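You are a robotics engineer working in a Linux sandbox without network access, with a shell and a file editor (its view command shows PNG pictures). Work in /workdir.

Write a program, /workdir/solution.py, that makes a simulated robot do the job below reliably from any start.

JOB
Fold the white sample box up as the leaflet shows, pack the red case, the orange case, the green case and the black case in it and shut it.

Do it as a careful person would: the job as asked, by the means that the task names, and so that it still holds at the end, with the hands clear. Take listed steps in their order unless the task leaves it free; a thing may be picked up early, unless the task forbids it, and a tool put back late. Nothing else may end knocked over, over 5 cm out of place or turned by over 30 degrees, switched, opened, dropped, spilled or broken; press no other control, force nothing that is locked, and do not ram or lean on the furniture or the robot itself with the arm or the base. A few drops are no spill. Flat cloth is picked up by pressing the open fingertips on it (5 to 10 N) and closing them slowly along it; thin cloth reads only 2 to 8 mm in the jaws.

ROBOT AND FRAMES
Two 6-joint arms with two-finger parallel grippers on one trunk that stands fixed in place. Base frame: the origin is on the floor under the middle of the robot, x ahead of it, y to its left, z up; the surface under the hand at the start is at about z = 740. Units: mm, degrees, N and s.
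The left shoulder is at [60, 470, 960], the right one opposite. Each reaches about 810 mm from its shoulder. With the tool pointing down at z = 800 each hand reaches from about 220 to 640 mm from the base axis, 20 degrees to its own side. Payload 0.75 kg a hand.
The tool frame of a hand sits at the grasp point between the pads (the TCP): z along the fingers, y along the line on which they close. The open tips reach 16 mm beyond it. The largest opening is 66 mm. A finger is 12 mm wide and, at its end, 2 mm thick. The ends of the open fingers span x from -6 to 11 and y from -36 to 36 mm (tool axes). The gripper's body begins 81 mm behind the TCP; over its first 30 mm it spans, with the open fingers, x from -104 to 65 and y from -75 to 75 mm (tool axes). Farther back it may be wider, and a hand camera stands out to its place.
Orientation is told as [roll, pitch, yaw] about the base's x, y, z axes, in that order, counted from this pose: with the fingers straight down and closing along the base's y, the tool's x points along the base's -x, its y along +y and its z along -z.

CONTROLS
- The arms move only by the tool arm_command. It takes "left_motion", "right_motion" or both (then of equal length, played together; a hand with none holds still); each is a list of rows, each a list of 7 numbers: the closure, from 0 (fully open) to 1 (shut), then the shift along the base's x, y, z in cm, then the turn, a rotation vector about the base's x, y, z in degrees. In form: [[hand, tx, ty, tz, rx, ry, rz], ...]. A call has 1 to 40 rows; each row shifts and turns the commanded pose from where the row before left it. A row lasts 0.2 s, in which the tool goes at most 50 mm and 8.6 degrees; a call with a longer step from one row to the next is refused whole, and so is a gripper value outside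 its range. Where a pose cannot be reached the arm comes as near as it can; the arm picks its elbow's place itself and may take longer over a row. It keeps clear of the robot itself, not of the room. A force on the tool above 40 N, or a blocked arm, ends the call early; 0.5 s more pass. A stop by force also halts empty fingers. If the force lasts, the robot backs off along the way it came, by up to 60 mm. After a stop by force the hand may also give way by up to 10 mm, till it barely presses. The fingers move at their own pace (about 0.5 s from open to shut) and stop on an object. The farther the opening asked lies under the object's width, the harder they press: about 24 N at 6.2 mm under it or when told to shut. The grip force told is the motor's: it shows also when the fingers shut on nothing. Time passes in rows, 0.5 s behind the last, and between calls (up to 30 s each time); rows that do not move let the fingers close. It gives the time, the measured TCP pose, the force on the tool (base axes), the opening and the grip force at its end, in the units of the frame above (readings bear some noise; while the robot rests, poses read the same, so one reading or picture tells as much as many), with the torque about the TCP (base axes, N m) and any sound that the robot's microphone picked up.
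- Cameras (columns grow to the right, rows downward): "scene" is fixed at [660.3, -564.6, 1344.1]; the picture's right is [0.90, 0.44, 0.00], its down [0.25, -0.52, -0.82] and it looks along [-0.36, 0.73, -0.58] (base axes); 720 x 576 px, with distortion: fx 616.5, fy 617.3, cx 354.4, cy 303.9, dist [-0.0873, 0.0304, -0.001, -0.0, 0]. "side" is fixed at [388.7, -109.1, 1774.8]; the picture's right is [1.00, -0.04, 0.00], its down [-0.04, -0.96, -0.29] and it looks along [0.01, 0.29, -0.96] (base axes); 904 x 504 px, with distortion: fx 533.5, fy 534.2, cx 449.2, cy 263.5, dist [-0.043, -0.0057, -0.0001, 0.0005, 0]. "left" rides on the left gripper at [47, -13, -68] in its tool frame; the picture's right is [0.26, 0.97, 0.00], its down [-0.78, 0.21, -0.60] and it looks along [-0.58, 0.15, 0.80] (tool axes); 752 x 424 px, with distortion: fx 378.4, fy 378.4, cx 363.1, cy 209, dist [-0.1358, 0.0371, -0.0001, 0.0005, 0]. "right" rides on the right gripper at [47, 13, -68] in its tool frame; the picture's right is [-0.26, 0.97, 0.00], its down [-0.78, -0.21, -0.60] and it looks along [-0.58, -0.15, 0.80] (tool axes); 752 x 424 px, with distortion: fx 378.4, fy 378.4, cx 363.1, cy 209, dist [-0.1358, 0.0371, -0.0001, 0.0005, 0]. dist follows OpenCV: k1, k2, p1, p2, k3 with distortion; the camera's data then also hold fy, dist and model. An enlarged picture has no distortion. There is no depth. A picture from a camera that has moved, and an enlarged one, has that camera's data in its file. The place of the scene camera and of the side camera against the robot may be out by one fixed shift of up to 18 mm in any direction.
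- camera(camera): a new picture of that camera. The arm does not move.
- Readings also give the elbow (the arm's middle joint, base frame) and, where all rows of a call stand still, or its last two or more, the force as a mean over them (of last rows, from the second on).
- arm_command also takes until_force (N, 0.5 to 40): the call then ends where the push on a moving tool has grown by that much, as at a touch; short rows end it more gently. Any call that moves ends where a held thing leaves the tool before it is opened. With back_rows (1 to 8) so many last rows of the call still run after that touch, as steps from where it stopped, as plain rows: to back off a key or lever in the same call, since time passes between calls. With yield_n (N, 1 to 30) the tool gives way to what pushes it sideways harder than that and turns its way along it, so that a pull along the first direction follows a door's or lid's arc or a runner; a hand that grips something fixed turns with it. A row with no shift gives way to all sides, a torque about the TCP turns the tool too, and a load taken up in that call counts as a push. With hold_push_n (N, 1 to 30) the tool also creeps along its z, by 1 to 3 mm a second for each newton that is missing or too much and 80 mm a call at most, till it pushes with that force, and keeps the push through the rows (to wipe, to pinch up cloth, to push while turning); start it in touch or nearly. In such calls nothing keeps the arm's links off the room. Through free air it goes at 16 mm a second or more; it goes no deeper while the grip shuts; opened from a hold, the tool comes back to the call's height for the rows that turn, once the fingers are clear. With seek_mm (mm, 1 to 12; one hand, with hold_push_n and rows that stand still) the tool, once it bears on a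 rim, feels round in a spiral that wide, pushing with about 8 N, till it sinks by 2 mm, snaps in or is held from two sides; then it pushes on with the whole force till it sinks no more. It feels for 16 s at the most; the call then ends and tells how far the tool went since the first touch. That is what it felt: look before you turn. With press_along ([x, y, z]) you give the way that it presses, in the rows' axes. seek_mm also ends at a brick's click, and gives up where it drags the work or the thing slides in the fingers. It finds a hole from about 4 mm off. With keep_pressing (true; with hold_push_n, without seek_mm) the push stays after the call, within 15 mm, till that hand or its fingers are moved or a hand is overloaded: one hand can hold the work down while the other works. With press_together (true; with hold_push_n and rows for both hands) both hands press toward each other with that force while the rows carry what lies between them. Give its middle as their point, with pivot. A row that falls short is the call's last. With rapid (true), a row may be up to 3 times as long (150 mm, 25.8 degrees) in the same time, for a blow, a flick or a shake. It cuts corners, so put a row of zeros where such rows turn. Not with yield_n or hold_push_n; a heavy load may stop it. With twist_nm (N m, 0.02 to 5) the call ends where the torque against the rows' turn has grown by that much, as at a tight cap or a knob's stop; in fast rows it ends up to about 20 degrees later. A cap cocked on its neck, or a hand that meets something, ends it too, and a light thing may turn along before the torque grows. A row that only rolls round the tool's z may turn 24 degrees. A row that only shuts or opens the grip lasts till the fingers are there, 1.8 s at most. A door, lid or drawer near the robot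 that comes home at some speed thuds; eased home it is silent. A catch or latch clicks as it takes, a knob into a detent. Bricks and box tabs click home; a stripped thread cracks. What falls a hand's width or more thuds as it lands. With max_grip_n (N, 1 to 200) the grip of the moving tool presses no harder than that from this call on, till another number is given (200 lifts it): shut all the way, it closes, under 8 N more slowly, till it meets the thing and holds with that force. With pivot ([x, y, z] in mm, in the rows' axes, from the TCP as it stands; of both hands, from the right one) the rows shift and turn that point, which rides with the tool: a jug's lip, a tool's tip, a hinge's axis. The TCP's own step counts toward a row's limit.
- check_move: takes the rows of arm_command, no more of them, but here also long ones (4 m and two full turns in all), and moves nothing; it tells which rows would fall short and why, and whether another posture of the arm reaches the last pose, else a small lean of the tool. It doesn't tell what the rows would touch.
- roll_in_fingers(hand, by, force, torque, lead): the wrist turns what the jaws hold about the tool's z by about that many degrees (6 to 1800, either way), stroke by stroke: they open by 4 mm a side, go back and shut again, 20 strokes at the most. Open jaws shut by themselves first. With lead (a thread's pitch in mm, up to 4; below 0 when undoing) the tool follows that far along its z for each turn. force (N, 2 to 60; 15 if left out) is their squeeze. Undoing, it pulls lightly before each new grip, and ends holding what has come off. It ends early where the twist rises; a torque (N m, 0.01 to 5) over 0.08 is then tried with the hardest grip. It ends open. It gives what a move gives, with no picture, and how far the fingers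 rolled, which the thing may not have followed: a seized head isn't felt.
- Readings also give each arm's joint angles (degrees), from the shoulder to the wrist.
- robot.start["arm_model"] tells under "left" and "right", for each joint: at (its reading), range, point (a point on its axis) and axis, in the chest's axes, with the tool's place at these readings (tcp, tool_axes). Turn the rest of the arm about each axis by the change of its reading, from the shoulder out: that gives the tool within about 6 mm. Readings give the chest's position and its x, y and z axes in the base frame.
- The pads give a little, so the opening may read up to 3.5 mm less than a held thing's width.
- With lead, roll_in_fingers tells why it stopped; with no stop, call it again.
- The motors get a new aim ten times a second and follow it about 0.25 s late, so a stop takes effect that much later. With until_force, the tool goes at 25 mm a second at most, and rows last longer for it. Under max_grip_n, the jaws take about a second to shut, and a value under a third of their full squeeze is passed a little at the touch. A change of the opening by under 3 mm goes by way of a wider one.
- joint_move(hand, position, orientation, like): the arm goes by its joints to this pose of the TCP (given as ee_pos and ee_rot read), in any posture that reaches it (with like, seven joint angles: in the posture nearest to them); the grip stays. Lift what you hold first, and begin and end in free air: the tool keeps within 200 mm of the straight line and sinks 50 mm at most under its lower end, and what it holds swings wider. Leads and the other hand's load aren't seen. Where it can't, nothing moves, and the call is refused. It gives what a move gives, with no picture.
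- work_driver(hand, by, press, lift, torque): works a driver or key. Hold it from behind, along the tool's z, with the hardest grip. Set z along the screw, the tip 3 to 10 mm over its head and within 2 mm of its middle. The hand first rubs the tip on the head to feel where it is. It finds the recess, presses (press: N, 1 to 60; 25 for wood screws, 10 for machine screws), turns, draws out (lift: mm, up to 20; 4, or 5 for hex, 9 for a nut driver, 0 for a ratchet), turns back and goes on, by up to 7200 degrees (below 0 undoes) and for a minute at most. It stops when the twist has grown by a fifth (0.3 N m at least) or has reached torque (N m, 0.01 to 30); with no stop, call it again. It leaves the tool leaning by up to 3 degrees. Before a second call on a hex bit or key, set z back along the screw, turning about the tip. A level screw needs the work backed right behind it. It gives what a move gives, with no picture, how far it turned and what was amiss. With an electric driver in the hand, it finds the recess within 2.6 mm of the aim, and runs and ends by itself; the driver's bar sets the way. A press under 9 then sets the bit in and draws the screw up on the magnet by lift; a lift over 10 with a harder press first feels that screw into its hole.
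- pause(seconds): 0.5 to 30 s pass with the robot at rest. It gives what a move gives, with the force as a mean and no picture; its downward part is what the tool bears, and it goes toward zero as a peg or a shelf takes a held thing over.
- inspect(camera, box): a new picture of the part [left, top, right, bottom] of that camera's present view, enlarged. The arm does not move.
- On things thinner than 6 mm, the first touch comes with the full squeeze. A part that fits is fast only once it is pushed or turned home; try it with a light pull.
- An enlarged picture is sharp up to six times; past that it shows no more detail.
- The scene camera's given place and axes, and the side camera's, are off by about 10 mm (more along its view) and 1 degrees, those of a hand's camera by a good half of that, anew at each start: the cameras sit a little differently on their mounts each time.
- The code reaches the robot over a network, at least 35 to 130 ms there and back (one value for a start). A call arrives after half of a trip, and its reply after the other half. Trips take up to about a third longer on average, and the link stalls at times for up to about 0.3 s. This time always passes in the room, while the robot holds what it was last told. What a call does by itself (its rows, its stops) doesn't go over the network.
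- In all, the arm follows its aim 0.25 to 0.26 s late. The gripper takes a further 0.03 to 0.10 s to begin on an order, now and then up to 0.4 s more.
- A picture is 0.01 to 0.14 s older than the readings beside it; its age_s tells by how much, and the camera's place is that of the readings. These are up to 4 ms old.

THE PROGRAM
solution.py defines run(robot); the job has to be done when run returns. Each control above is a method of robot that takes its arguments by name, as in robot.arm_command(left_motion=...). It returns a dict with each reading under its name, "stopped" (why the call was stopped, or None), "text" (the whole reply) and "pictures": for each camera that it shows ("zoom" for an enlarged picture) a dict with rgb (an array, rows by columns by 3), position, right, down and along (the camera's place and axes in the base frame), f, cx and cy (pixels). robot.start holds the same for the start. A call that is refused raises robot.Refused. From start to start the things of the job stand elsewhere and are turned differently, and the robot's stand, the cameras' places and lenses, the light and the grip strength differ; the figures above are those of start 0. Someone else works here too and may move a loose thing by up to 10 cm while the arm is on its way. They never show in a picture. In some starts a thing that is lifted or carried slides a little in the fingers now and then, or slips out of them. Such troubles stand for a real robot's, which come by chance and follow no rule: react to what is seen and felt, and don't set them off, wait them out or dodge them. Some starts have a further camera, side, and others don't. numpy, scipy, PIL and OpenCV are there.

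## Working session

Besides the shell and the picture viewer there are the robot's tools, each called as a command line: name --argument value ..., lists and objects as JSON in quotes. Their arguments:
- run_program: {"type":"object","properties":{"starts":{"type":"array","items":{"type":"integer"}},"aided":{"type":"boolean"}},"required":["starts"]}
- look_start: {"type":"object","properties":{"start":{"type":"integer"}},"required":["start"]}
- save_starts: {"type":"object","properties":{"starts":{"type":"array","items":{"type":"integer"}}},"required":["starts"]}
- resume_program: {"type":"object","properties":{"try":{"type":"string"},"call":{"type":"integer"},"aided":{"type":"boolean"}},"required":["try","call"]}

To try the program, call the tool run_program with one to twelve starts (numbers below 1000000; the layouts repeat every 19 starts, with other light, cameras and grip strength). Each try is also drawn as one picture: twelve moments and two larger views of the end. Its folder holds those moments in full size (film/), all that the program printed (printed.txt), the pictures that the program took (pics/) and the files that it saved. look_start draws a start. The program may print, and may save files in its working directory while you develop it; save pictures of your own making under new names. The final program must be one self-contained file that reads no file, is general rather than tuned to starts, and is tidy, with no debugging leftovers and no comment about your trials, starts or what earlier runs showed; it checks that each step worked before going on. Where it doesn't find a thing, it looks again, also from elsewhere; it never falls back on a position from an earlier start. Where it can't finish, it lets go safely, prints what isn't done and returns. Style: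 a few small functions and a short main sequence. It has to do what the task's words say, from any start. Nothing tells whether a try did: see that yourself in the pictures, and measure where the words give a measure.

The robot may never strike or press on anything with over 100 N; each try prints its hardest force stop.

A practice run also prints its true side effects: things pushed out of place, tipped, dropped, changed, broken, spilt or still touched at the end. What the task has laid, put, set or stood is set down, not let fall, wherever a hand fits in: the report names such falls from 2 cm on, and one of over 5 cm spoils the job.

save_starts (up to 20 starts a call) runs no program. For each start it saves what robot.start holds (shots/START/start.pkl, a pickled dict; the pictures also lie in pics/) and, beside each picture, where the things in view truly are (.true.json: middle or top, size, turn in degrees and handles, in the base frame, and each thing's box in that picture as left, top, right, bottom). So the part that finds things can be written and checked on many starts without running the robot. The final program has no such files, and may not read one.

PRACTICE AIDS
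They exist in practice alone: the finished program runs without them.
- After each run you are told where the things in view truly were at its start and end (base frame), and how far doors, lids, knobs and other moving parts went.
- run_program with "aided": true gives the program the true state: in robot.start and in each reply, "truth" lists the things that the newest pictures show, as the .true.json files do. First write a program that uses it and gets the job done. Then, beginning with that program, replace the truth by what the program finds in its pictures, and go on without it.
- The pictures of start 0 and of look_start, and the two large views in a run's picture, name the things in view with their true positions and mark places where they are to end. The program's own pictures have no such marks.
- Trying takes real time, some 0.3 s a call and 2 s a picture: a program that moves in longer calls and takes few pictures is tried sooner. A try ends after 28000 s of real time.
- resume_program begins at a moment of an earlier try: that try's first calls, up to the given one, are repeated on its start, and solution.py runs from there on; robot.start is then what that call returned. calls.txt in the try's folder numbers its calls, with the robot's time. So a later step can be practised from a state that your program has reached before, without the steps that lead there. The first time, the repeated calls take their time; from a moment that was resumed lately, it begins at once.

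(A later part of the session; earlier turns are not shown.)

run_program --starts '[150,133,157,153,154,158,159,160,161,165,167,169]' --aided true

```text
start 150: the program ran to its end; ended at 1729 s after 999 calls; force stops 2, the hardest at 40 N; side effects: none; picture: runs/083_start150/film.png
truly, at the start (base frame, mm): white sample box middle [448.0, 89.0, 741.0], turned 171.0 degrees; case middle [587.0, -205.0, 748.0], turned 12.0 degrees; white sample box inside top [448.0, 87.0, 743.0], turned 171.0 degrees; case middle [447.0, -242.0, 748.0], turned -74.0 degrees; case middle [331.0, -237.0, 748.0], turned 124.0 degrees; case middle [534.0, -321.0, 748.0], turned 36.0 degrees; white sample box right side middle [342.0, 106.0, 741.0], turned to 0.0 degrees (shut 90.0, open 0.0); white sample box right back ear middle [328.0, 17.0, 741.0], turned to 0.0 degrees (shut 90.0, open 0.0); white sample box right front ear middle [356.0, 198.0, 741.0], turned to -0.0 degrees (shut 90.0, open 0.0); white sample box back wall middle [434.0, -1.0, 741.0], turned to -0.0 degrees (shut 90.0, open 0.0); white sample box front wall middle [463.0, 178.0, 741.0], turned to -0.0 degrees (shut 90.0, open 0.0); white sample box right lid wing middle [323.0, -72.0, 741.0], turned to 0.0 degrees (shut 90.0, open 0.0); white sample box wall top middle [467.0, 203.0, 741.0], turned to -0.0 degrees (shut 90.0, open 0.0); white sample box lid middle [420.0, -85.0, 741.0], turned to 0.0 degrees (shut 90.0, open 0.0); white sample box inner wall middle [471.0, 227.0, 741.0], turned to 0.0 degrees (shut 90.0, open 0.0); white sample box left side middle [555.0, 72.0, 741.0], turned to 0.0 degrees (shut 90.0, open 0.0)
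truly, at the end (base frame, mm): white sample box middle [431.0, 105.0, 741.0], turned 2.0 degrees; case middle [395.0, 151.0, 751.0], turned -88.0 degrees; white sample box inside top [431.0, 107.0, 743.0], turned 2.0 degrees; case middle [473.0, 106.0, 766.0], turned 90.0 degrees; case middle [395.0, 98.0, 751.0], turned 178.0 degrees; case middle [481.0, 67.0, 751.0], turned 10.0 degrees; white sample box lid flap middle [424.0, 334.0, 829.0], turned to 51.5 degrees (shut 90.0, open 0.0); white sample box left lid wing middle [344.0, 265.0, 802.0], turned to 87.7 degrees (shut 90.0, open 0.0); white sample box lid middle [426.0, 272.0, 787.0], turned to -2.3 degrees (shut 90.0, open 0.0); white sample box right lid wing middle [507.0, 270.0, 802.0], turned to 95.4 degrees (shut 90.0, open 0.0); white sample box left back ear middle [366.0, 173.0, 764.0], turned to 80.4 degrees (shut 90.0, open 0.0); white sample box back wall middle [428.0, 194.0, 751.0], turned to 26.2 degrees (shut 90.0, open 0.0); white sample box right back ear middle [493.0, 174.0, 765.0], turned to 86.2 degrees (shut 90.0, open 0.0); white sample box left side middle [344.0, 103.0, 763.0], turned to 88.1 degrees (shut 90.0, open 0.0); white sample box right side middle [519.0, 108.0, 763.0], turned to 85.1 degrees (shut 90.0, open 0.0); white sample box left front ear middle [372.0, 35.0, 764.0], turned to 83.8 degrees (shut 90.0, open 0.0)
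truly, parts that move: white sample box right side turns from 90 (shut) to 0 (open) degrees: 0 at the start, 0 to 145.3 on the way, 85.1 at the end; white sample box right back ear turns from 90 (shut) to 0 (open) degrees: 0 at the start, -26 to 152 on the way, 86.2 at the end; white sample box right front ear turns from 90 (shut) to 0 (open) degrees: -0 at the start, -26.1 to 146.3 on the way, 81.9 at the end; white sample box back wall turns from 90 (shut) to 0 (open) degrees: -0 at the start, -0.6 to 70.9 on the way, 26.2 at the end; white sample box front wall turns from 90 (shut) to 0 (open) degrees: -0 at the start, -0.2 to 90.1 on the way, 33.1 at the end; white sample box right lid wing turns from 90 (shut) to 0 (open) degrees: 0 at the start, 0 to 159.6 on the way, 95.4 at the end; white sample box wall top turns from 90 (shut) to 0 (open) degrees: -0 at the start, -0.2 to 97.2 on the way, 56.1 at the end; white sample box lid turns from 90 (shut) to 0 (open) degrees: 0 at the start, -4.5 to 6.1 on the way, -2.3 at the end
Not done: could not shut the lid (the lid does not stay shut), so the later steps are left undone too.

start 133: the program ran to its end; ended at 1125 s after 600 calls; force stops 3, the hardest at 40 N; side effects: none; picture: runs/083_start133/film.png
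truly, at the start (base frame, mm): white sample box middle [357.0, 299.0, 741.0], turned 34.0 degrees; case middle [430.0, -50.0, 748.0], turned 120.0 degrees; white sample box inside top [356.0, 301.0, 743.0], turned 34.0 degrees; case middle [616.0, 78.0, 748.0], turned -78.0 degrees; case middle [488.0, -157.0, 748.0], turned 27.0 degrees; case middle [350.0, 34.0, 748.0], turned 108.0 degrees; box leaflet middle [552.0, 486.0, 873.0], turned -47.0 degrees; white sample box right side middle [446.0, 360.0, 741.0], turned to 0.0 degrees (shut 90.0, open 0.0); white sample box right back ear middle [395.0, 434.0, 741.0], turned to 0.0 degrees (shut 90.0, open 0.0); white sample box back wall middle [306.0, 374.0, 741.0], turned to -0.0 degrees (shut 90.0, open 0.0); white sample box right front ear middle [498.0, 283.0, 741.0], turned to -0.0 degrees (shut 90.0, open 0.0); white sample box right lid wing middle [337.0, 502.0, 741.0], turned to 0.0 degrees (shut 90.0, open 0.0); white sample box front wall middle [407.0, 224.0, 741.0], turned to -0.0 degrees (shut 90.0, open 0.0); white sample box left front ear middle [319.0, 162.0, 741.0], turned to -0.0 degrees (shut 90.0, open 0.0); white sample box lid middle [258.0, 445.0, 741.0], turned to 0.0 degrees (shut 90.0, open 0.0); white sample box wall top middle [421.0, 203.0, 741.0], turned to -0.0 degrees (shut 90.0, open 0.0)
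truly, at the end (base frame, mm): white sample box middle [433.0, 63.0, 741.0], turned 5.0 degrees; white sample box inside top [433.0, 65.0, 743.0], turned 5.0 degrees; box leaflet middle [560.0, 491.0, 873.0], turned -49.0 degrees; white sample box left back ear middle [366.0, 124.0, 763.0], turned to 89.3 degrees (shut 90.0, open 0.0); white sample box back wall middle [427.0, 133.0, 763.0], turned to 87.2 degrees (shut 90.0, open 0.0); white sample box right back ear middle [489.0, 135.0, 763.0], turned to 89.3 degrees (shut 90.0, open 0.0); white sample box lid middle [433.0, 70.0, 781.0], turned to 95.7 degrees (shut 90.0, open 0.0); white sample box left lid wing middle [350.0, 61.0, 765.0], turned to 87.5 degrees (shut 90.0, open 0.0); white sample box left side middle [347.0, 56.0, 763.0], turned to 89.7 degrees (shut 90.0, open 0.0); white sample box right lid wing middle [515.0, 76.0, 765.0], turned to 88.8 degrees (shut 90.0, open 0.0)
truly, parts that move: white sample box right side turns from 90 (shut) to 0 (open) degrees: 0 at the start, 0 to 140.5 on the way, 89.7 at the end; white sample box right back ear turns from 90 (shut) to 0 (open) degrees: 0 at the start, -13.1 to 153.9 on the way, 89.3 at the end; white sample box back wall turns from 90 (shut) to 0 (open) degrees: -0 at the start, -0.6 to 90.6 on the way, 87.2 at the end; white sample box right front ear turns from 90 (shut) to 0 (open) degrees: -0 at the start, -12.9 to 130.8 on the way, 89.5 at the end; white sample box right lid wing turns from 90 (shut) to 0 (open) degrees: 0 at the start, 0 to 154.9 on the way, 88.8 at the end; white sample box front wall turns from 90 (shut) to 0 (open) degrees: -0 at the start, -0.1 to 90 on the way, 89.3 at the end; white sample box left front ear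 turns from 90 (shut) to 0 (open) degrees: -0 at the start, -19.1 to 145.8 on the way, 89.5 at the end; white sample box lid turns from 90 (shut) to 0 (open) degrees: 0 at the start, -0.4 to 95.7 on the way, 95.7 at the end
The box is folded, packed and shut.

start 157: the program ran to its end; ended at 1294 s after 679 calls; force stops 2, the hardest at 40 N; side effects: none; picture: runs/083_start157/film.png
truly, at the start (base frame, mm): white sample box middle [326.0, 283.0, 741.0], turned 58.0 degrees; case middle [464.0, 71.0, 748.0], turned -120.0 degrees; white sample box inside top [324.0, 284.0, 743.0], turned 58.0 degrees; case middle [562.0, 18.0, 748.0], turned 98.0 degrees; case middle [601.0, -193.0, 748.0], turned -54.0 degrees; case middle [363.0, 31.0, 748.0], turned -172.0 degrees; white sample box front wall middle [403.0, 235.0, 741.0], turned to -0.0 degrees (shut 90.0, open 0.0); white sample box right front ear middle [462.0, 326.0, 741.0], turned to -0.0 degrees (shut 90.0, open 0.0); white sample box right side middle [383.0, 375.0, 741.0], turned to 0.0 degrees (shut 90.0, open 0.0); white sample box wall top middle [424.0, 222.0, 741.0], turned to -0.0 degrees (shut 90.0, open 0.0); white sample box inner wall middle [445.0, 209.0, 741.0], turned to 0.0 degrees (shut 90.0, open 0.0); box leaflet middle [547.0, 484.0, 873.0], turned -37.0 degrees; white sample box right back ear middle [306.0, 422.0, 741.0], turned to 0.0 degrees (shut 90.0, open 0.0); white sample box back wall middle [249.0, 331.0, 741.0], turned to -0.0 degrees (shut 90.0, open 0.0); white sample box left front ear middle [348.0, 143.0, 741.0], turned to -0.0 degrees (shut 90.0, open 0.0); white sample box left side middle [269.0, 191.0, 741.0], turned to 0.0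 degrees (shut 90.0, open 0.0)
truly, at the end (base frame, mm): white sample box middle [433.0, 58.0, 741.0], turned 5.0 degrees; white sample box inside top [433.0, 59.0, 743.0], turned 5.0 degrees; box leaflet middle [561.0, 494.0, 873.0], turned -41.0 degrees; white sample box left back ear middle [366.0, 118.0, 763.0], turned to 89.3 degrees (shut 90.0, open 0.0); white sample box back wall middle [427.0, 128.0, 763.0], turned to 87.3 degrees (shut 90.0, open 0.0); white sample box right back ear middle [490.0, 129.0, 763.0], turned to 89.3 degrees (shut 90.0, open 0.0); white sample box lid middle [433.0, 65.0, 781.0], turned to 95.7 degrees (shut 90.0, open 0.0); white sample box left lid wing middle [351.0, 56.0, 765.0], turned to 90.1 degrees (shut 90.0, open 0.0); white sample box left side middle [347.0, 50.0, 763.0], turned to 89.7 degrees (shut 90.0, open 0.0); white sample box right lid wing middle [514.0, 70.0, 765.0], turned to 92.4 degrees (shut 90.0, open 0.0)
truly, parts that move: white sample box front wall turns from 90 (shut) to 0 (open) degrees: -0 at the start, -0.3 to 90 on the way, 89.3 at the end; white sample box right front ear turns from 90 (shut) to 0 (open) degrees: -0 at the start, -24.1 to 147.5 on the way, 89.5 at the end; white sample box right side turns from 90 (shut) to 0 (open) degrees: 0 at the start, 0 to 144.6 on the way, 89.7 at the end; white sample box wall top turns from 90 (shut) to 0 (open) degrees: -0 at the start, -0 to 90.5 on the way, 89.7 at the end; white sample box inner wall turns from 90 (shut) to 0 (open) degrees: 0 at the start, -3.5 to 108.5 on the way, 89.3 at the end; white sample box right back ear turns from 90 (shut) to 0 (open) degrees: 0 at the start, -24.1 to 152.1 on the way, 89.3 at the end; white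 sample box back wall turns from 90 (shut) to 0 (open) degrees: -0 at the start, -0.4 to 90.6 on the way, 87.3 at the end; white sample box left front ear turns from 90 (shut) to 0 (open) degrees: -0 at the start, -17.5 to 146.2 on the way, 89.5 at the end
The box is folded, packed and shut.

start 153: the program ran to its end; ended at 1240 s after 663 calls; force stops 0; side effects: none; picture: runs/083_start153/film.png
truly, at the start (base frame, mm): white sample box middle [389.0, 82.0, 741.0], turned -12.0 degrees; case middle [350.0, -318.0, 748.0], turned -83.0 degrees; white sample box inside top [390.0, 84.0, 743.0], turned -12.0 degrees; case middle [487.0, -347.0, 748.0], turned 65.0 degrees; case middle [564.0, -251.0, 748.0], turned 138.0 degrees; case middle [295.0, -387.0, 748.0], turned 80.0 degrees; white sample box left front ear middle [265.0, 13.0, 741.0], turned to -0.0 degrees (shut 90.0, open 0.0); white sample box wall top middle [366.0, -31.0, 741.0], turned to -0.0 degrees (shut 90.0, open 0.0); white sample box front wall middle [371.0, -7.0, 741.0], turned to -0.0 degrees (shut 90.0, open 0.0); white sample box inner wall middle [361.0, -55.0, 741.0], turned to 0.0 degrees (shut 90.0, open 0.0); white sample box left side middle [283.0, 104.0, 741.0], turned to 0.0 degrees (shut 90.0, open 0.0); white sample box right front ear middle [476.0, -31.0, 741.0], turned to -0.0 degrees (shut 90.0, open 0.0); white sample box left back ear middle [302.0, 192.0, 741.0], turned to 0.0 degrees (shut 90.0, open 0.0); white sample box back wall middle [408.0, 171.0, 741.0], turned to -0.0 degrees (shut 90.0, open 0.0); white sample box right side middle [495.0, 60.0, 741.0], turned to 0.0 degrees (shut 90.0, open 0.0); white sample box right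 back ear middle [513.0, 149.0, 741.0], turned to 0.0 degrees (shut 90.0, open 0.0)
truly, at the end (base frame, mm): white sample box middle [432.0, 54.0, 741.0], turned 5.0 degrees; white sample box inside top [432.0, 55.0, 743.0], turned 5.0 degrees; white sample box left back ear middle [365.0, 114.0, 763.0], turned to 89.3 degrees (shut 90.0, open 0.0); white sample box back wall middle [426.0, 123.0, 763.0], turned to 87.2 degrees (shut 90.0, open 0.0); white sample box lid middle [431.0, 61.0, 781.0], turned to 95.4 degrees (shut 90.0, open 0.0); white sample box left lid wing middle [350.0, 52.0, 765.0], turned to 88.9 degrees (shut 90.0, open 0.0); white sample box left side middle [346.0, 46.0, 763.0], turned to 89.7 degrees (shut 90.0, open 0.0); white sample box right lid wing middle [513.0, 65.0, 765.0], turned to 92.0 degrees (shut 90.0, open 0.0)
truly, parts that move: white sample box left front ear turns from 90 (shut) to 0 (open) degrees: -0 at the start, -25.5 to 148.1 on the way, 89.5 at the end; white sample box wall top turns from 90 (shut) to 0 (open) degrees: -0 at the start, -0 to 93.6 on the way, 93.2 at the end; white sample box front wall turns from 90 (shut) to 0 (open) degrees: -0 at the start, -0.1 to 90.2 on the way, 89.3 at the end; white sample box inner wall turns from 90 (shut) to 0 (open) degrees: 0 at the start, -6.5 to 107.1 on the way, 85.8 at the end; white sample box left side turns from 90 (shut) to 0 (open) degrees: 0 at the start, 0 to 145 on the way, 89.7 at the end; white sample box right front ear turns from 90 (shut) to 0 (open) degrees: -0 at the start, -29.1 to 144.3 on the way, 89.5 at the end; white sample box left back ear turns from 90 (shut) to 0 (open) degrees: 0 at the start, -25.5 to 148.9 on the way, 89.3 at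 the end; white sample box back wall turns from 90 (shut) to 0 (open) degrees: -0 at the start, -0.2 to 90.6 on the way, 87.2 at the end
The box is folded, packed and shut.

start 154: the program ran to its end; ended at 1219 s after 634 calls; force stops 1, the hardest at 40 N; side effects: none; picture: runs/083_start154/film.png
truly, at the start (base frame, mm): white sample box middle [395.0, 187.0, 741.0], turned 58.0 degrees; case middle [609.0, 96.0, 748.0], turned -73.0 degrees; white sample box inside top [394.0, 188.0, 743.0], turned 58.0 degrees; case middle [322.0, 13.0, 748.0], turned -127.0 degrees; case middle [440.0, -96.0, 748.0], turned -160.0 degrees; case middle [579.0, -37.0, 748.0], turned 42.0 degrees; white sample box left front ear middle [418.0, 46.0, 741.0], turned to -0.0 degrees (shut 90.0, open 0.0); white sample box right side middle [452.0, 279.0, 741.0], turned to 0.0 degrees (shut 90.0, open 0.0); white sample box right back ear middle [375.0, 326.0, 741.0], turned to 0.0 degrees (shut 90.0, open 0.0); white sample box left side middle [339.0, 95.0, 741.0], turned to 0.0 degrees (shut 90.0, open 0.0); white sample box right front ear middle [531.0, 231.0, 741.0], turned to -0.0 degrees (shut 90.0, open 0.0); box leaflet middle [441.0, 577.0, 873.0], turned -51.0 degrees; white sample box right lid wing middle [294.0, 364.0, 741.0], turned to 0.0 degrees (shut 90.0, open 0.0); white sample box back wall middle [318.0, 234.0, 741.0], turned to -0.0 degrees (shut 90.0, open 0.0); white sample box left back ear middle [262.0, 142.0, 741.0], turned to 0.0 degrees (shut 90.0, open 0.0); white sample box front wall middle [473.0, 140.0, 741.0], turned to -0.0 degrees (shut 90.0, open 0.0)
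truly, at the end (base frame, mm): white sample box middle [434.0, 61.0, 741.0], turned 6.0 degrees; white sample box inside top [433.0, 62.0, 743.0], turned 6.0 degrees; box leaflet middle [443.0, 579.0, 873.0], turned -51.0 degrees; white sample box left back ear middle [365.0, 120.0, 763.0], turned to 89.4 degrees (shut 90.0, open 0.0); white sample box back wall middle [427.0, 130.0, 763.0], turned to 87.2 degrees (shut 90.0, open 0.0); white sample box right back ear middle [489.0, 132.0, 763.0], turned to 89.4 degrees (shut 90.0, open 0.0); white sample box lid middle [433.0, 68.0, 781.0], turned to 95.7 degrees (shut 90.0, open 0.0); white sample box left lid wing middle [351.0, 58.0, 765.0], turned to 89.1 degrees (shut 90.0, open 0.0); white sample box left side middle [347.0, 52.0, 763.0], turned to 89.7 degrees (shut 90.0, open 0.0); white sample box right lid wing middle [514.0, 74.0, 765.0], turned to 91.9 degrees (shut 90.0, open 0.0)
truly, parts that move: white sample box left front ear turns from 90 (shut) to 0 (open) degrees: -0 at the start, -9.2 to 144.8 on the way, 89.5 at the end; white sample box right side turns from 90 (shut) to 0 (open) degrees: 0 at the start, 0 to 137.5 on the way, 89.7 at the end; white sample box right back ear turns from 90 (shut) to 0 (open) degrees: 0 at the start, -6.5 to 151.1 on the way, 89.4 at the end; white sample box left side turns from 90 (shut) to 0 (open) degrees: 0 at the start, 0 to 138.4 on the way, 89.7 at the end; white sample box right front ear turns from 90 (shut) to 0 (open) degrees: -0 at the start, -6.5 to 145.6 on the way, 89.5 at the end; white sample box right lid wing turns from 90 (shut) to 0 (open) degrees: 0 at the start, 0 to 156 on the way, 91.9 at the end; white sample box back wall turns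 from 90 (shut) to 0 (open) degrees: -0 at the start, -0.4 to 90.6 on the way, 87.2 at the end; white sample box left back ear turns from 90 (shut) to 0 (open) degrees: 0 at the start, -9.1 to 148 on the way, 89.4 at the end
The box is folded, packed and shut.

start 158: the program ran to its end; ended at 1204 s after 634 calls; force stops 0; side effects: none; picture: runs/083_start158/film.png
truly, at the start (base frame, mm): white sample box middle [390.0, 14.0, 741.0], turned -5.0 degrees; case middle [427.0, -227.0, 748.0], turned -140.0 degrees; white sample box inside top [390.0, 16.0, 743.0], turned -5.0 degrees; case middle [335.0, -212.0, 748.0], turned 93.0 degrees; case middle [512.0, -283.0, 748.0], turned 143.0 degrees; case middle [295.0, -300.0, 748.0], turned 108.0 degrees; white sample box left side middle [282.0, 24.0, 741.0], turned to 0.0 degrees (shut 90.0, open 0.0); white sample box left front ear middle [274.0, -69.0, 741.0], turned to -0.0 degrees (shut 90.0, open 0.0); white sample box front wall middle [382.0, -76.0, 741.0], turned to -0.0 degrees (shut 90.0, open 0.0); white sample box left back ear middle [291.0, 113.0, 741.0], turned to 0.0 degrees (shut 90.0, open 0.0); white sample box wall top middle [380.0, -101.0, 741.0], turned to -0.0 degrees (shut 90.0, open 0.0); white sample box inner wall middle [377.0, -126.0, 741.0], turned to 0.0 degrees (shut 90.0, open 0.0); white sample box back wall middle [398.0, 104.0, 741.0], turned to -0.0 degrees (shut 90.0, open 0.0); white sample box left lid wing middle [309.0, 201.0, 741.0], turned to 0.0 degrees (shut 90.0, open 0.0); white sample box right side middle [498.0, 4.0, 741.0], turned to 0.0 degrees (shut 90.0, open 0.0); white sample box right front ear middle [489.0, -88.0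, 741.0], turned to -0.0 degrees (shut 90.0, open 0.0)
truly, at the end (base frame, mm): white sample box middle [418.0, 56.0, 741.0], turned 8.0 degrees; white sample box inside top [418.0, 58.0, 743.0], turned 8.0 degrees; white sample box left back ear middle [348.0, 113.0, 763.0], turned to 89.3 degrees (shut 90.0, open 0.0); white sample box back wall middle [409.0, 126.0, 763.0], turned to 87.3 degrees (shut 90.0, open 0.0); white sample box lid middle [417.0, 63.0, 781.0], turned to 95.7 degrees (shut 90.0, open 0.0); white sample box left lid wing middle [336.0, 50.0, 765.0], turned to 89.3 degrees (shut 90.0, open 0.0); white sample box left side middle [332.0, 45.0, 763.0], turned to 89.7 degrees (shut 90.0, open 0.0); white sample box right lid wing middle [497.0, 72.0, 765.0], turned to 95.6 degrees (shut 90.0, open 0.0); white sample box right side middle [504.0, 67.0, 763.0], turned to 89.7 degrees (shut 90.0, open 0.0)
truly, parts that move: white sample box left side turns from 90 (shut) to 0 (open) degrees: 0 at the start, 0 to 145.3 on the way, 89.7 at the end; white sample box left front ear turns from 90 (shut) to 0 (open) degrees: -0 at the start, -18.1 to 147.6 on the way, 89.5 at the end; white sample box front wall turns from 90 (shut) to 0 (open) degrees: -0 at the start, -0.2 to 90.6 on the way, 89.3 at the end; white sample box left back ear turns from 90 (shut) to 0 (open) degrees: 0 at the start, -18.2 to 152 on the way, 89.3 at the end; white sample box wall top turns from 90 (shut) to 0 (open) degrees: -0 at the start, -0 to 97 on the way, 90.4 at the end; white sample box inner wall turns from 90 (shut) to 0 (open) degrees: 0 at the start, -8 to 108.9 on the way, 88.7 at the end; white sample box back wall turns from 90 (shut) to 0 (open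) degrees: -0 at the start, -0.3 to 90.6 on the way, 87.3 at the end; white sample box left lid wing turns from 90 (shut) to 0 (open) degrees: 0 at the start, 0 to 152.8 on the way, 89.3 at the end
The box is folded, packed and shut.

start 159: the program ran to its end; ended at 1206 s after 637 calls; force stops 1, the hardest at 40 N; side effects: none; picture: runs/083_start159/film.png
truly, at the start (base frame, mm): white sample box middle [393.0, 132.0, 741.0], turned 61.0 degrees; case middle [600.0, -35.0, 748.0], turned -82.0 degrees; white sample box inside top [392.0, 133.0, 743.0], turned 61.0 degrees; case middle [602.0, 83.0, 748.0], turned -38.0 degrees; case middle [519.0, -146.0, 748.0], turned 112.0 degrees; case middle [469.0, -74.0, 748.0], turned 43.0 degrees; white sample box left front ear middle [421.0, -7.0, 741.0], turned to -0.0 degrees (shut 90.0, open 0.0); white sample box left side middle [340.0, 38.0, 741.0], turned to 0.0 degrees (shut 90.0, open 0.0); white sample box back wall middle [314.0, 177.0, 741.0], turned to -0.0 degrees (shut 90.0, open 0.0); white sample box left back ear middle [262.0, 82.0, 741.0], turned to 0.0 degrees (shut 90.0, open 0.0); white sample box lid middle [240.0, 219.0, 741.0], turned to 0.0 degrees (shut 90.0, open 0.0); white sample box right back ear middle [368.0, 270.0, 741.0], turned to 0.0 degrees (shut 90.0, open 0.0); white sample box left lid wing middle [189.0, 135.0, 741.0], turned to 0.0 degrees (shut 90.0, open 0.0); white sample box right side middle [446.0, 227.0, 741.0], turned to 0.0 degrees (shut 90.0, open 0.0); white sample box right lid wing middle [285.0, 306.0, 741.0], turned to 0.0 degrees (shut 90.0, open 0.0); white sample box front wall middle [472.0, 88.0, 741.0], turned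 to -0.0 degrees (shut 90.0, open 0.0)
truly, at the end (base frame, mm): white sample box middle [431.0, 58.0, 741.0], turned 4.0 degrees; white sample box inside top [431.0, 60.0, 743.0], turned 4.0 degrees; box leaflet middle [590.0, 464.0, 873.0], turned -47.0 degrees; white sample box left back ear middle [364.0, 119.0, 763.0], turned to 89.3 degrees (shut 90.0, open 0.0); white sample box back wall middle [426.0, 128.0, 763.0], turned to 87.2 degrees (shut 90.0, open 0.0); white sample box right back ear middle [488.0, 129.0, 763.0], turned to 89.4 degrees (shut 90.0, open 0.0); white sample box lid middle [430.0, 65.0, 781.0], turned to 95.7 degrees (shut 90.0, open 0.0); white sample box left lid wing middle [348.0, 57.0, 765.0], turned to 87.5 degrees (shut 90.0, open 0.0); white sample box left side middle [345.0, 52.0, 763.0], turned to 89.7 degrees (shut 90.0, open 0.0); white sample box right lid wing middle [512.0, 70.0, 765.0], turned to 90.7 degrees (shut 90.0, open 0.0)
truly, parts that move: white sample box left front ear turns from 90 (shut) to 0 (open) degrees: -0 at the start, -4.8 to 147 on the way, 89.5 at the end; white sample box left side turns from 90 (shut) to 0 (open) degrees: 0 at the start, 0 to 136.6 on the way, 89.7 at the end; white sample box back wall turns from 90 (shut) to 0 (open) degrees: -0 at the start, -0.5 to 90.6 on the way, 87.2 at the end; white sample box left back ear turns from 90 (shut) to 0 (open) degrees: 0 at the start, -4.9 to 150.1 on the way, 89.3 at the end; white sample box lid turns from 90 (shut) to 0 (open) degrees: 0 at the start, -0.3 to 95.7 on the way, 95.7 at the end; white sample box right back ear turns from 90 (shut) to 0 (open) degrees: 0 at the start, -37.1 to 149.6 on the way, 89.4 at the end; white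 sample box left lid wing turns from 90 (shut) to 0 (open) degrees: 0 at the start, 0 to 154.5 on the way, 87.5 at the end; white sample box right side turns from 90 (shut) to 0 (open) degrees: 0 at the start, 0 to 148.7 on the way, 90 at the end
The box is folded, packed and shut.

start 160: the program ran to its end; ended at 1208 s after 611 calls; force stops 1, the hardest at 40 N; side effects: none; picture: runs/083_start160/film.png
truly, at the start (base frame, mm): white sample box middle [315.0, 221.0, 741.0], turned 84.0 degrees; case middle [456.0, -56.0, 748.0], turned -167.0 degrees; white sample box inside top [313.0, 221.0, 743.0], turned 84.0 degrees; case middle [557.0, -127.0, 748.0], turned 60.0 degrees; case middle [374.0, 17.0, 748.0], turned -14.0 degrees; case middle [523.0, 92.0, 748.0], turned -31.0 degrees; white sample box right side middle [327.0, 328.0, 741.0], turned to 0.0 degrees (shut 90.0, open 0.0); white sample box right front ear middle [419.0, 317.0, 741.0], turned to -0.0 degrees (shut 90.0, open 0.0); white sample box front wall middle [405.0, 210.0, 741.0], turned to -0.0 degrees (shut 90.0, open 0.0); white sample box right back ear middle [237.0, 338.0, 741.0], turned to 0.0 degrees (shut 90.0, open 0.0); white sample box wall top middle [430.0, 208.0, 741.0], turned to -0.0 degrees (shut 90.0, open 0.0); white sample box back wall middle [224.0, 231.0, 741.0], turned to -0.0 degrees (shut 90.0, open 0.0); white sample box inner wall middle [454.0, 205.0, 741.0], turned to 0.0 degrees (shut 90.0, open 0.0); white sample box left side middle [302.0, 113.0, 741.0], turned to 0.0 degrees (shut 90.0, open 0.0); box leaflet middle [461.0, 547.0, 873.0], turned -42.0 degrees; white sample box left front ear middle [395.0, 103.0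, 741.0], turned to -0.0 degrees (shut 90.0, open 0.0)
truly, at the end (base frame, mm): white sample box middle [422.0, 61.0, 741.0], turned 7.0 degrees; white sample box inside top [422.0, 63.0, 743.0], turned 7.0 degrees; box leaflet middle [461.0, 547.0, 873.0], turned -42.0 degrees; white sample box left back ear middle [352.0, 119.0, 763.0], turned to 89.3 degrees (shut 90.0, open 0.0); white sample box back wall middle [413.0, 131.0, 763.0], turned to 87.2 degrees (shut 90.0, open 0.0); white sample box right back ear middle [476.0, 134.0, 763.0], turned to 89.3 degrees (shut 90.0, open 0.0); white sample box lid middle [421.0, 68.0, 781.0], turned to 95.7 degrees (shut 90.0, open 0.0); white sample box left lid wing middle [339.0, 57.0, 765.0], turned to 88.7 degrees (shut 90.0, open 0.0); white sample box left side middle [336.0, 51.0, 763.0], turned to 89.7 degrees (shut 90.0, open 0.0); white sample box right lid wing middle [502.0, 76.0, 765.0], turned to 92.9 degrees (shut 90.0, open 0.0); white sample box right side middle [508.0, 72.0, 763.0], turned to 89.7 degrees (shut 90.0, open 0.0)
truly, parts that move: white sample box right side turns from 90 (shut) to 0 (open) degrees: 0 at the start, 0 to 149.6 on the way, 89.7 at the end; white sample box right front ear turns from 90 (shut) to 0 (open) degrees: -0 at the start, -41.5 to 145.3 on the way, 89.5 at the end; white sample box front wall turns from 90 (shut) to 0 (open) degrees: -0 at the start, -0.1 to 90 on the way, 89.3 at the end; white sample box right back ear turns from 90 (shut) to 0 (open) degrees: 0 at the start, -41.5 to 150.5 on the way, 89.3 at the end; white sample box wall top turns from 90 (shut) to 0 (open) degrees: -0 at the start, -0 to 85.6 on the way, 85.3 at the end; white sample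 box back wall turns from 90 (shut) to 0 (open) degrees: -0 at the start, -0.6 to 90.6 on the way, 87.2 at the end; white sample box inner wall turns from 90 (shut) to 0 (open) degrees: 0 at the start, -5.4 to 110.2 on the way, 93.7 at the end; white sample box left side turns from 90 (shut) to 0 (open) degrees: 0 at the start, 0 to 138 on the way, 89.7 at the end
The box is folded, packed and shut.

start 161: the program ran to its end; ended at 1116 s after 584 calls; force stops 2, the hardest at 40 N; side effects: none; picture: runs/083_start161/film.png
truly, at the start (base frame, mm): white sample box middle [348.0, 253.0, 741.0], turned 37.0 degrees; case middle [596.0, 92.0, 748.0], turned 157.0 degrees; white sample box inside top [347.0, 254.0, 743.0], turned 37.0 degrees; case middle [465.0, 46.0, 748.0], turned -69.0 degrees; case middle [365.0, 17.0, 748.0], turned 172.0 degrees; case middle [575.0, 233.0, 748.0], turned -148.0 degrees; white sample box left front ear middle [316.0, 114.0, 741.0], turned to -0.0 degrees (shut 90.0, open 0.0); white sample box right back ear middle [381.0, 389.0, 741.0], turned to 0.0 degrees (shut 90.0, open 0.0); box leaflet middle [498.0, 576.0, 873.0], turned -41.0 degrees; white sample box inner wall middle [431.0, 140.0, 741.0], turned to 0.0 degrees (shut 90.0, open 0.0); white sample box right side middle [435.0, 317.0, 741.0], turned to 0.0 degrees (shut 90.0, open 0.0); white sample box right lid wing middle [320.0, 455.0, 741.0], turned to 0.0 degrees (shut 90.0, open 0.0); white sample box wall top middle [417.0, 160.0, 741.0], turned to -0.0 degrees (shut 90.0, open 0.0); white sample box back wall middle [294.0, 326.0, 741.0], turned to -0.0 degrees (shut 90.0, open 0.0); white sample box front wall middle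 [402.0, 180.0, 741.0], turned to -0.0 degrees (shut 90.0, open 0.0); white sample box lid middle [243.0, 395.0, 741.0], turned to -0.0 degrees (shut 90.0, open 0.0)
truly, at the end (base frame, mm): white sample box middle [433.0, 55.0, 741.0], turned 5.0 degrees; white sample box inside top [433.0, 57.0, 743.0], turned 5.0 degrees; box leaflet middle [499.0, 577.0, 873.0], turned -41.0 degrees; white sample box left back ear middle [366.0, 116.0, 763.0], turned to 89.3 degrees (shut 90.0, open 0.0); white sample box back wall middle [427.0, 125.0, 763.0], turned to 87.3 degrees (shut 90.0, open 0.0); white sample box right back ear middle [490.0, 126.0, 763.0], turned to 89.5 degrees (shut 90.0, open 0.0); white sample box lid middle [432.0, 62.0, 781.0], turned to 95.7 degrees (shut 90.0, open 0.0); white sample box left lid wing middle [351.0, 54.0, 765.0], turned to 89.2 degrees (shut 90.0, open 0.0); white sample box left side middle [347.0, 48.0, 763.0], turned to 89.7 degrees (shut 90.0, open 0.0); white sample box right lid wing middle [514.0, 67.0, 765.0], turned to 92.5 degrees (shut 90.0, open 0.0)
truly, parts that move: white sample box left front ear turns from 90 (shut) to 0 (open) degrees: -0 at the start, -27.9 to 147.6 on the way, 89.5 at the end; white sample box right back ear turns from 90 (shut) to 0 (open) degrees: 0 at the start, -6.7 to 149.9 on the way, 89.5 at the end; white sample box inner wall turns from 90 (shut) to 0 (open) degrees: 0 at the start, -3.6 to 108.7 on the way, 91.4 at the end; white sample box right side turns from 90 (shut) to 0 (open) degrees: 0 at the start, 0 to 137.6 on the way, 89.7 at the end; white sample box right lid wing turns from 90 (shut) to 0 (open) degrees: 0 at the start, 0 to 159.6 on the way, 92.5 at the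 end; white sample box wall top turns from 90 (shut) to 0 (open) degrees: -0 at the start, -0.1 to 87.8 on the way, 87.7 at the end; white sample box back wall turns from 90 (shut) to 0 (open) degrees: -0 at the start, -0.2 to 90.6 on the way, 87.3 at the end; white sample box front wall turns from 90 (shut) to 0 (open) degrees: -0 at the start, -0.1 to 90 on the way, 89.3 at the end
The box is folded, packed and shut.

start 165: the program ran to its end; ended at 1157 s after 617 calls; force stops 1, the hardest at 40 N; side effects: none; picture: runs/083_start165/film.png
truly, at the start (base frame, mm): white sample box middle [433.0, 68.0, 741.0], turned -3.0 degrees; case middle [297.0, -229.0, 748.0], turned 19.0 degrees; white sample box inside top [433.0, 69.0, 743.0], turned -3.0 degrees; case middle [434.0, -370.0, 748.0], turned 130.0 degrees; case middle [514.0, -237.0, 748.0], turned 159.0 degrees; case middle [422.0, -259.0, 748.0], turned -27.0 degrees; white sample box left side middle [325.0, 73.0, 741.0], turned to 0.0 degrees (shut 90.0, open 0.0); white sample box left front ear middle [321.0, -20.0, 741.0], turned to -0.0 degrees (shut 90.0, open 0.0); white sample box front wall middle [429.0, -23.0, 741.0], turned to -0.0 degrees (shut 90.0, open 0.0); white sample box left back ear middle [330.0, 163.0, 741.0], turned to 0.0 degrees (shut 90.0, open 0.0); white sample box wall top middle [428.0, -48.0, 741.0], turned to -0.0 degrees (shut 90.0, open 0.0); white sample box back wall middle [438.0, 158.0, 741.0], turned to -0.0 degrees (shut 90.0, open 0.0); white sample box inner wall middle [426.0, -72.0, 741.0], turned to 0.0 degrees (shut 90.0, open 0.0); white sample box right side middle [541.0, 63.0, 741.0], turned to 0.0 degrees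 (shut 90.0, open 0.0); white sample box left lid wing middle [344.0, 251.0, 741.0], turned to 0.0 degrees (shut 90.0, open 0.0); white sample box right front ear middle [537.0, -30.0, 741.0], turned to -0.0 degrees (shut 90.0, open 0.0)
truly, at the end (base frame, mm): white sample box middle [423.0, 65.0, 741.0], turned 6.0 degrees; white sample box inside top [422.0, 67.0, 743.0], turned 6.0 degrees; white sample box left back ear middle [353.0, 124.0, 763.0], turned to 89.3 degrees (shut 90.0, open 0.0); white sample box back wall middle [415.0, 135.0, 763.0], turned to 87.2 degrees (shut 90.0, open 0.0); white sample box lid middle [422.0, 72.0, 781.0], turned to 95.7 degrees (shut 90.0, open 0.0); white sample box left lid wing middle [340.0, 61.0, 765.0], turned to 87.8 degrees (shut 90.0, open 0.0); white sample box left side middle [337.0, 56.0, 763.0], turned to 89.7 degrees (shut 90.0, open 0.0); white sample box right lid wing middle [503.0, 79.0, 765.0], turned to 91.8 degrees (shut 90.0, open 0.0); white sample box right side middle [509.0, 75.0, 763.0], turned to 89.7 degrees (shut 90.0, open 0.0)
truly, parts that move: white sample box left side turns from 90 (shut) to 0 (open) degrees: 0 at the start, 0 to 146.8 on the way, 89.7 at the end; white sample box left front ear turns from 90 (shut) to 0 (open) degrees: -0 at the start, -29.2 to 148.8 on the way, 89.5 at the end; white sample box front wall turns from 90 (shut) to 0 (open) degrees: -0 at the start, -0.1 to 90.2 on the way, 89.4 at the end; white sample box left back ear turns from 90 (shut) to 0 (open) degrees: 0 at the start, -29.2 to 148.5 on the way, 89.3 at the end; white sample box wall top turns from 90 (shut) to 0 (open) degrees: -0 at the start, -0 to 80.4 on the way, 80.4 at the end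; white sample box back wall turns from 90 (shut) to 0 (open) degrees: -0 at the start, -0.5 to 90.6 on the way, 87.2 at the end; white sample box inner wall turns from 90 (shut) to 0 (open) degrees: 0 at the start, -6.9 to 107.2 on the way, 98.5 at the end; white sample box right side turns from 90 (shut) to 0 (open) degrees: 0 at the start, 0 to 144.7 on the way, 89.7 at the end
The box is folded, packed and shut.

start 167: the program ran to its end; ended at 1327 s after 654 calls; force stops 3, the hardest at 40 N; side effects: none; picture: runs/083_start167/film.png
truly, at the start (base frame, mm): white sample box middle [459.0, 81.0, 741.0], turned 148.0 degrees; case middle [240.0, -319.0, 748.0], turned 108.0 degrees; white sample box inside top [459.0, 80.0, 743.0], turned 148.0 degrees; case middle [373.0, -274.0, 748.0], turned -25.0 degrees; case middle [469.0, -395.0, 748.0], turned -134.0 degrees; case middle [360.0, -401.0, 748.0], turned 115.0 degrees; white sample box back wall middle [411.0, 5.0, 741.0], turned to -0.0 degrees (shut 90.0, open 0.0); white sample box right back ear middle [320.0, 63.0, 741.0], turned to 0.0 degrees (shut 90.0, open 0.0); white sample box right lid wing middle [281.0, -17.0, 741.0], turned to 0.0 degrees (shut 90.0, open 0.0); white sample box lid middle [365.0, -67.0, 741.0], turned to 0.0 degrees (shut 90.0, open 0.0); white sample box right side middle [368.0, 139.0, 741.0], turned to 0.0 degrees (shut 90.0, open 0.0); white sample box lid flap middle [322.0, -136.0, 741.0], turned to 0.0 degrees (shut 90.0, open 0.0); white sample box left lid wing middle [446.0, -122.0, 741.0], turned to 0.0 degrees (shut 90.0, open 0.0); white sample box left back ear middle [502.0, -52.0, 741.0], turned to 0.0 degrees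 (shut 90.0, open 0.0); white sample box left side middle [551.0, 23.0, 741.0], turned to 0.0 degrees (shut 90.0, open 0.0); white sample box front wall middle [508.0, 158.0, 741.0], turned to -0.0 degrees (shut 90.0, open 0.0)
truly, at the end (base frame, mm): white sample box middle [424.0, 60.0, 741.0], turned 6.0 degrees; white sample box inside top [423.0, 62.0, 743.0], turned 6.0 degrees; white sample box left back ear middle [354.0, 119.0, 763.0], turned to 89.3 degrees (shut 90.0, open 0.0); white sample box back wall middle [416.0, 130.0, 763.0], turned to 87.2 degrees (shut 90.0, open 0.0); white sample box right back ear middle [478.0, 133.0, 763.0], turned to 89.3 degrees (shut 90.0, open 0.0); white sample box lid middle [423.0, 67.0, 781.0], turned to 95.5 degrees (shut 90.0, open 0.0); white sample box left lid wing middle [341.0, 56.0, 765.0], turned to 89.6 degrees (shut 90.0, open 0.0); white sample box left side middle [338.0, 51.0, 763.0], turned to 89.7 degrees (shut 90.0, open 0.0); white sample box right lid wing middle [505.0, 75.0, 765.0], turned to 88.1 degrees (shut 90.0, open 0.0)
truly, parts that move: white sample box back wall turns from 90 (shut) to 0 (open) degrees: -0 at the start, -0.6 to 90.6 on the way, 87.2 at the end; white sample box right back ear turns from 90 (shut) to 0 (open) degrees: 0 at the start, -10.3 to 150.1 on the way, 89.3 at the end; white sample box right lid wing turns from 90 (shut) to 0 (open) degrees: 0 at the start, 0 to 156.8 on the way, 88.1 at the end; white sample box lid turns from 90 (shut) to 0 (open) degrees: 0 at the start, -0.2 to 95.7 on the way, 95.5 at the end; white sample box right side turns from 90 (shut) to 0 (open) degrees: 0 at the start, 0 to 139.8 on the way, 89.7 at the end; white sample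 box lid flap turns from 90 (shut) to 0 (open) degrees: 0 at the start, 0 to 119.5 on the way, 84 at the end; white sample box left lid wing turns from 90 (shut) to 0 (open) degrees: 0 at the start, 0 to 154.2 on the way, 89.6 at the end; white sample box left back ear turns from 90 (shut) to 0 (open) degrees: 0 at the start, -38.1 to 149.4 on the way, 89.3 at the end
The box is folded, packed and shut.

start 169: the program ran to its end; ended at 1328 s after 712 calls; force stops 2, the hardest at 40 N; side effects: none; picture: runs/083_start169/film.png
truly, at the start (base frame, mm): white sample box middle [448.0, 89.0, 741.0], turned 171.0 degrees; case middle [587.0, -205.0, 748.0], turned 12.0 degrees; white sample box inside top [448.0, 87.0, 743.0], turned 171.0 degrees; case middle [447.0, -242.0, 748.0], turned -74.0 degrees; case middle [331.0, -237.0, 748.0], turned 124.0 degrees; case middle [534.0, -321.0, 748.0], turned 36.0 degrees; white sample box right side middle [342.0, 106.0, 741.0], turned to 0.0 degrees (shut 90.0, open 0.0); white sample box right back ear middle [328.0, 17.0, 741.0], turned to 0.0 degrees (shut 90.0, open 0.0); white sample box right front ear middle [356.0, 198.0, 741.0], turned to -0.0 degrees (shut 90.0, open 0.0); white sample box back wall middle [434.0, -1.0, 741.0], turned to -0.0 degrees (shut 90.0, open 0.0); white sample box front wall middle [463.0, 178.0, 741.0], turned to -0.0 degrees (shut 90.0, open 0.0); white sample box right lid wing middle [323.0, -72.0, 741.0], turned to 0.0 degrees (shut 90.0, open 0.0); white sample box wall top middle [467.0, 203.0, 741.0], turned to -0.0 degrees (shut 90.0, open 0.0); white sample box lid middle [420.0, -85.0, 741.0], turned to 0.0 degrees (shut 90.0, open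 0.0); white sample box inner wall middle [471.0, 227.0, 741.0], turned to 0.0 degrees (shut 90.0, open 0.0); white sample box left side middle [555.0, 72.0, 741.0], turned to 0.0 degrees (shut 90.0, open 0.0)
truly, at the end (base frame, mm): white sample box middle [429.0, 60.0, 741.0], turned 3.0 degrees; white sample box inside top [429.0, 62.0, 743.0], turned 3.0 degrees; white sample box left back ear middle [364.0, 123.0, 763.0], turned to 89.3 degrees (shut 90.0, open 0.0); white sample box back wall middle [426.0, 130.0, 763.0], turned to 87.2 degrees (shut 90.0, open 0.0); white sample box right back ear middle [488.0, 129.0, 763.0], turned to 89.3 degrees (shut 90.0, open 0.0); white sample box left lid wing middle [347.0, 61.0, 765.0], turned to 90.1 degrees (shut 90.0, open 0.0); white sample box lid middle [429.0, 67.0, 781.0], turned to 95.7 degrees (shut 90.0, open 0.0); white sample box left side middle [343.0, 56.0, 763.0], turned to 89.7 degrees (shut 90.0, open 0.0)
truly, parts that move: white sample box right side turns from 90 (shut) to 0 (open) degrees: 0 at the start, 0 to 145.9 on the way, 89.7 at the end; white sample box right back ear turns from 90 (shut) to 0 (open) degrees: 0 at the start, -27.5 to 151 on the way, 89.3 at the end; white sample box right front ear turns from 90 (shut) to 0 (open) degrees: -0 at the start, -27.5 to 145.5 on the way, 89.5 at the end; white sample box back wall turns from 90 (shut) to 0 (open) degrees: -0 at the start, -0.6 to 90.6 on the way, 87.2 at the end; white sample box front wall turns from 90 (shut) to 0 (open) degrees: -0 at the start, -1.3 to 90 on the way, 89.3 at the end; white sample box right lid wing turns from 90 (shut) to 0 (open) degrees: 0 at the start, 0 to 153.3 on the way, 87.5 at the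 end; white sample box wall top turns from 90 (shut) to 0 (open) degrees: -0 at the start, -0 to 96.9 on the way, 89.1 at the end; white sample box lid turns from 90 (shut) to 0 (open) degrees: 0 at the start, -0.3 to 95.7 on the way, 95.7 at the end
The box is folded, packed and shut.
```

```bash
cd /workdir; grep -nE "LOCKED|FAIL|carry|sought|heard|stopforce|put |grip |close look|MISEST|bring|fold" runs/083_start150/log.txt | sed -n '/LOCKED/,$p' | head -60 | cut -c1-230
```

```text
251:[432 855s] LOCKED 3 False
252:[432 855s] carry red right [ 585.4 -210.3] tilt 0 [ 330. -100.]
253:[435 862s] close look red [ 4.7  3.6  0.   0.   0.  -0.5]
255:[441 868s]   grip 45.2 17.4
256:[445 874s]   put 45.2 17.8 [0.4 1.5 6.9]
257:[447 878s] carry red left [ 330. -100.] tilt 20 [326.1  54.2]
258:[450 885s] close look red [-2.3 -3.4  0.   0.   0.   1.2]
260:[455 890s]   grip 48.2 20.6
261:[461 899s]   put 48.1 21.0 [ 0.3 -0.3 -2.5]
270:[474 914s] MISEST ['in~97', 'rim~79', 'F~89'] [393.   39.5] T(372 56 741 y46 t0) s+=87 s-=88 fe+=85 be+=83 be-=85 F=51 rim=54 in=62
271:[478 920s]   sought red {'red': array([-32.,  61.]), 'orange': array([-165., -238.]), 'green': array([-242., -151.]), 'black': array([-162., -354.])}
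272:[478 920s] carry orange right [ 449.8 -244.1] tilt 0 [ 330. -100.]
273:[480 924s] close look orange [ 1.5 -0.1  0.   0.   0.  -1.2]
275:[487 931s]   grip 45.0 17.3
276:[493 940s]   put 45.0 17.2 [-1.7 -2.6 -0.3]
277:[495 944s] carry orange left [ 330. -100.] tilt 15 [389.2  90.4]
278:[498 951s] close look orange [-1.3 -5.4  0.   0.   0.   1.2]
280:[503 956s]   grip 48.3 20.9
281:[509 966s]   put 48.2 20.9 [-1.3  1.2 -1.2]
289:[521 982s] MISEST ['in~95', 'rim~77', 'F~88'] [391.3  41.5] T(371 57 741 y46 t0) s+=87 s-=88 fe+=85 fe-=86 be+=83 be-=85 F=51 rim=54 in=62
290:[523 984s]   sought orange {'green': array([-242., -153.]), 'black': array([-163., -356.]), 'red': array([-33.,  55.]), 'orange': array([32., 37.])}
291:[523 984s] carry green right [ 334.2 -239.5] tilt 0 [ 330. -100.]
292:[526 990s] close look green [1.  0.2 0.  0.  0.  0.6]
294:[532 996s]   grip 45.0 17.1
295:[537 1004s]   put 45.0 17.4 [1.8 0.2 3.7]
296:[539 1008s] carry green left [ 330. -100.] tilt 15 [377.9   7.2]
297:[542 1015s] close look green [-2.7 -4.1  0.   0.   0.   1.2]
299:[546 1019s]   grip 48.7 21.2
302:[553 1028s]   put 46.8 20.8 [ 11.7 -13.2  37.2]
306:[558 1033s] MISEST ['in~99', 'rim~80', 'F~88'] [387.1  38.6] T(366 54 741 y48 t0) s+=87 s-=90 fe+=85 fe-=87 be+=83 be-=85 F=52 rim=52 in=62
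307:[577 1058s]   sought green {'red': array([-27.,  62.]), 'orange': array([37., 40.]), 'black': array([-165., -352.])}
308:[577 1058s] carry black right [ 540.1 -318.7] tilt 0 [ 330. -100.]
309:[579 1060s] close look black [-2.3 -3.   0.   0.   0.  -0.2]
311:[587 1068s]   grip 45.2 17.5
312:[591 1074s]   put 45.2 16.7 [-1.9 -0.2  0.1]
313:[593 1077s] carry black left [ 330. -100.] tilt 15 [420.2  54.6]
314:[596 1085s] close look black [-1.2 -1.6  0.   0.   0.   1.2]
316:[601 1090s]   grip 46.1 19.6
317:[607 1098s]   put 45.5 17.7 [ 14.5 -12.4  38.1]
321:[612 1102s] MISEST ['in~100', 'rim~81', 'F~87'] [380.5  43.3] T(360 59 741 y48 t0) s+=87 s-=90 fe+=85 fe-=87 be+=83 be-=85 F=52 rim=52 in=62
322:[631 1127s]   sought black {'green': array([-29., -22.]), 'red': array([-27.,  62.]), 'orange': array([37., 40.])}
323:[631 1127s] bring [ 55.5  16.7   0.    0.    0.  -44.5]
329:[644 1145s] MISEST ['in~101', 'rim~82', 'F~87'] [432.3  86.4] T(429 87 741 y4 t0) s+=87 s-=89 fe-=86 be+=83 be-=85 F=51 rim=52 in=62
330:[644 1145s] fold wing+ 0 1
337:[653 1164s] fold wing+ 16 1
344:[662 1184s] fold wing+ 58 1
351:[672 1206s] bring [ 10.5 -26.9   0.    0.    0.   -2.4]
354:[681 1217s] MISEST ['in~101', 'rim~82', 'F~88'] [438.2  60.4] T(435 64 741 y5 t0) s+=87 s-=90 fe+=84 fe-=87 be+=83 be-=85 F=51 rim=52 in=62
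355:[681 1217s] fold wing+ 85 1
360:[692 1248s] MISEST ['in~101'] [431.5  63.4] T(428 67 741 y7 t0) s+=87 s-=90 be+=83 be-=85 in=62 w+=96
361:[692 1248s] fold wing- 0 -1
368:[702 1269s] MISEST ['in~101'] [429.2  63.6] T(426 67 742 y7 t0) s-=90 fe-=87 be+=83 be-=85 in=62 w+=96 w-=14
369:[702 1269s] fold wing- 11 -1
376:[712 1291s] MISEST ['in~101'] [429.   63.7] T(426 67 741 y7 t0) s-=90 fe-=87 be+=83 be-=85 in=62 w+=96 w-=49
377:[712 1291s] fold wing- 48 -1
383:[722 1316s] MISEST ['in~101'] [427.4  64.6] T(424 68 741 y7 t0) s-=90 fe-=87 be+=83 be-=85 in=62 w+=96 w-=88
384:[722 1316s] fold flap 0 1
390:[732 1338s] MISEST ['in~101'] [427.9  65.4] T(424 69 741 y8 t0) s+=87 s-=90 be+=83 be-=85 in=62 w+=96 w-=88 flap=32
391:[732 1338s] fold flap 33 1
397:[741 1356s] MISEST ['in~101'] [427.1  66.4] T(423 70 741 y8 t0) s+=87 s-=90 be+=83 be-=85 in=62 w+=96 w-=88 flap=52
```

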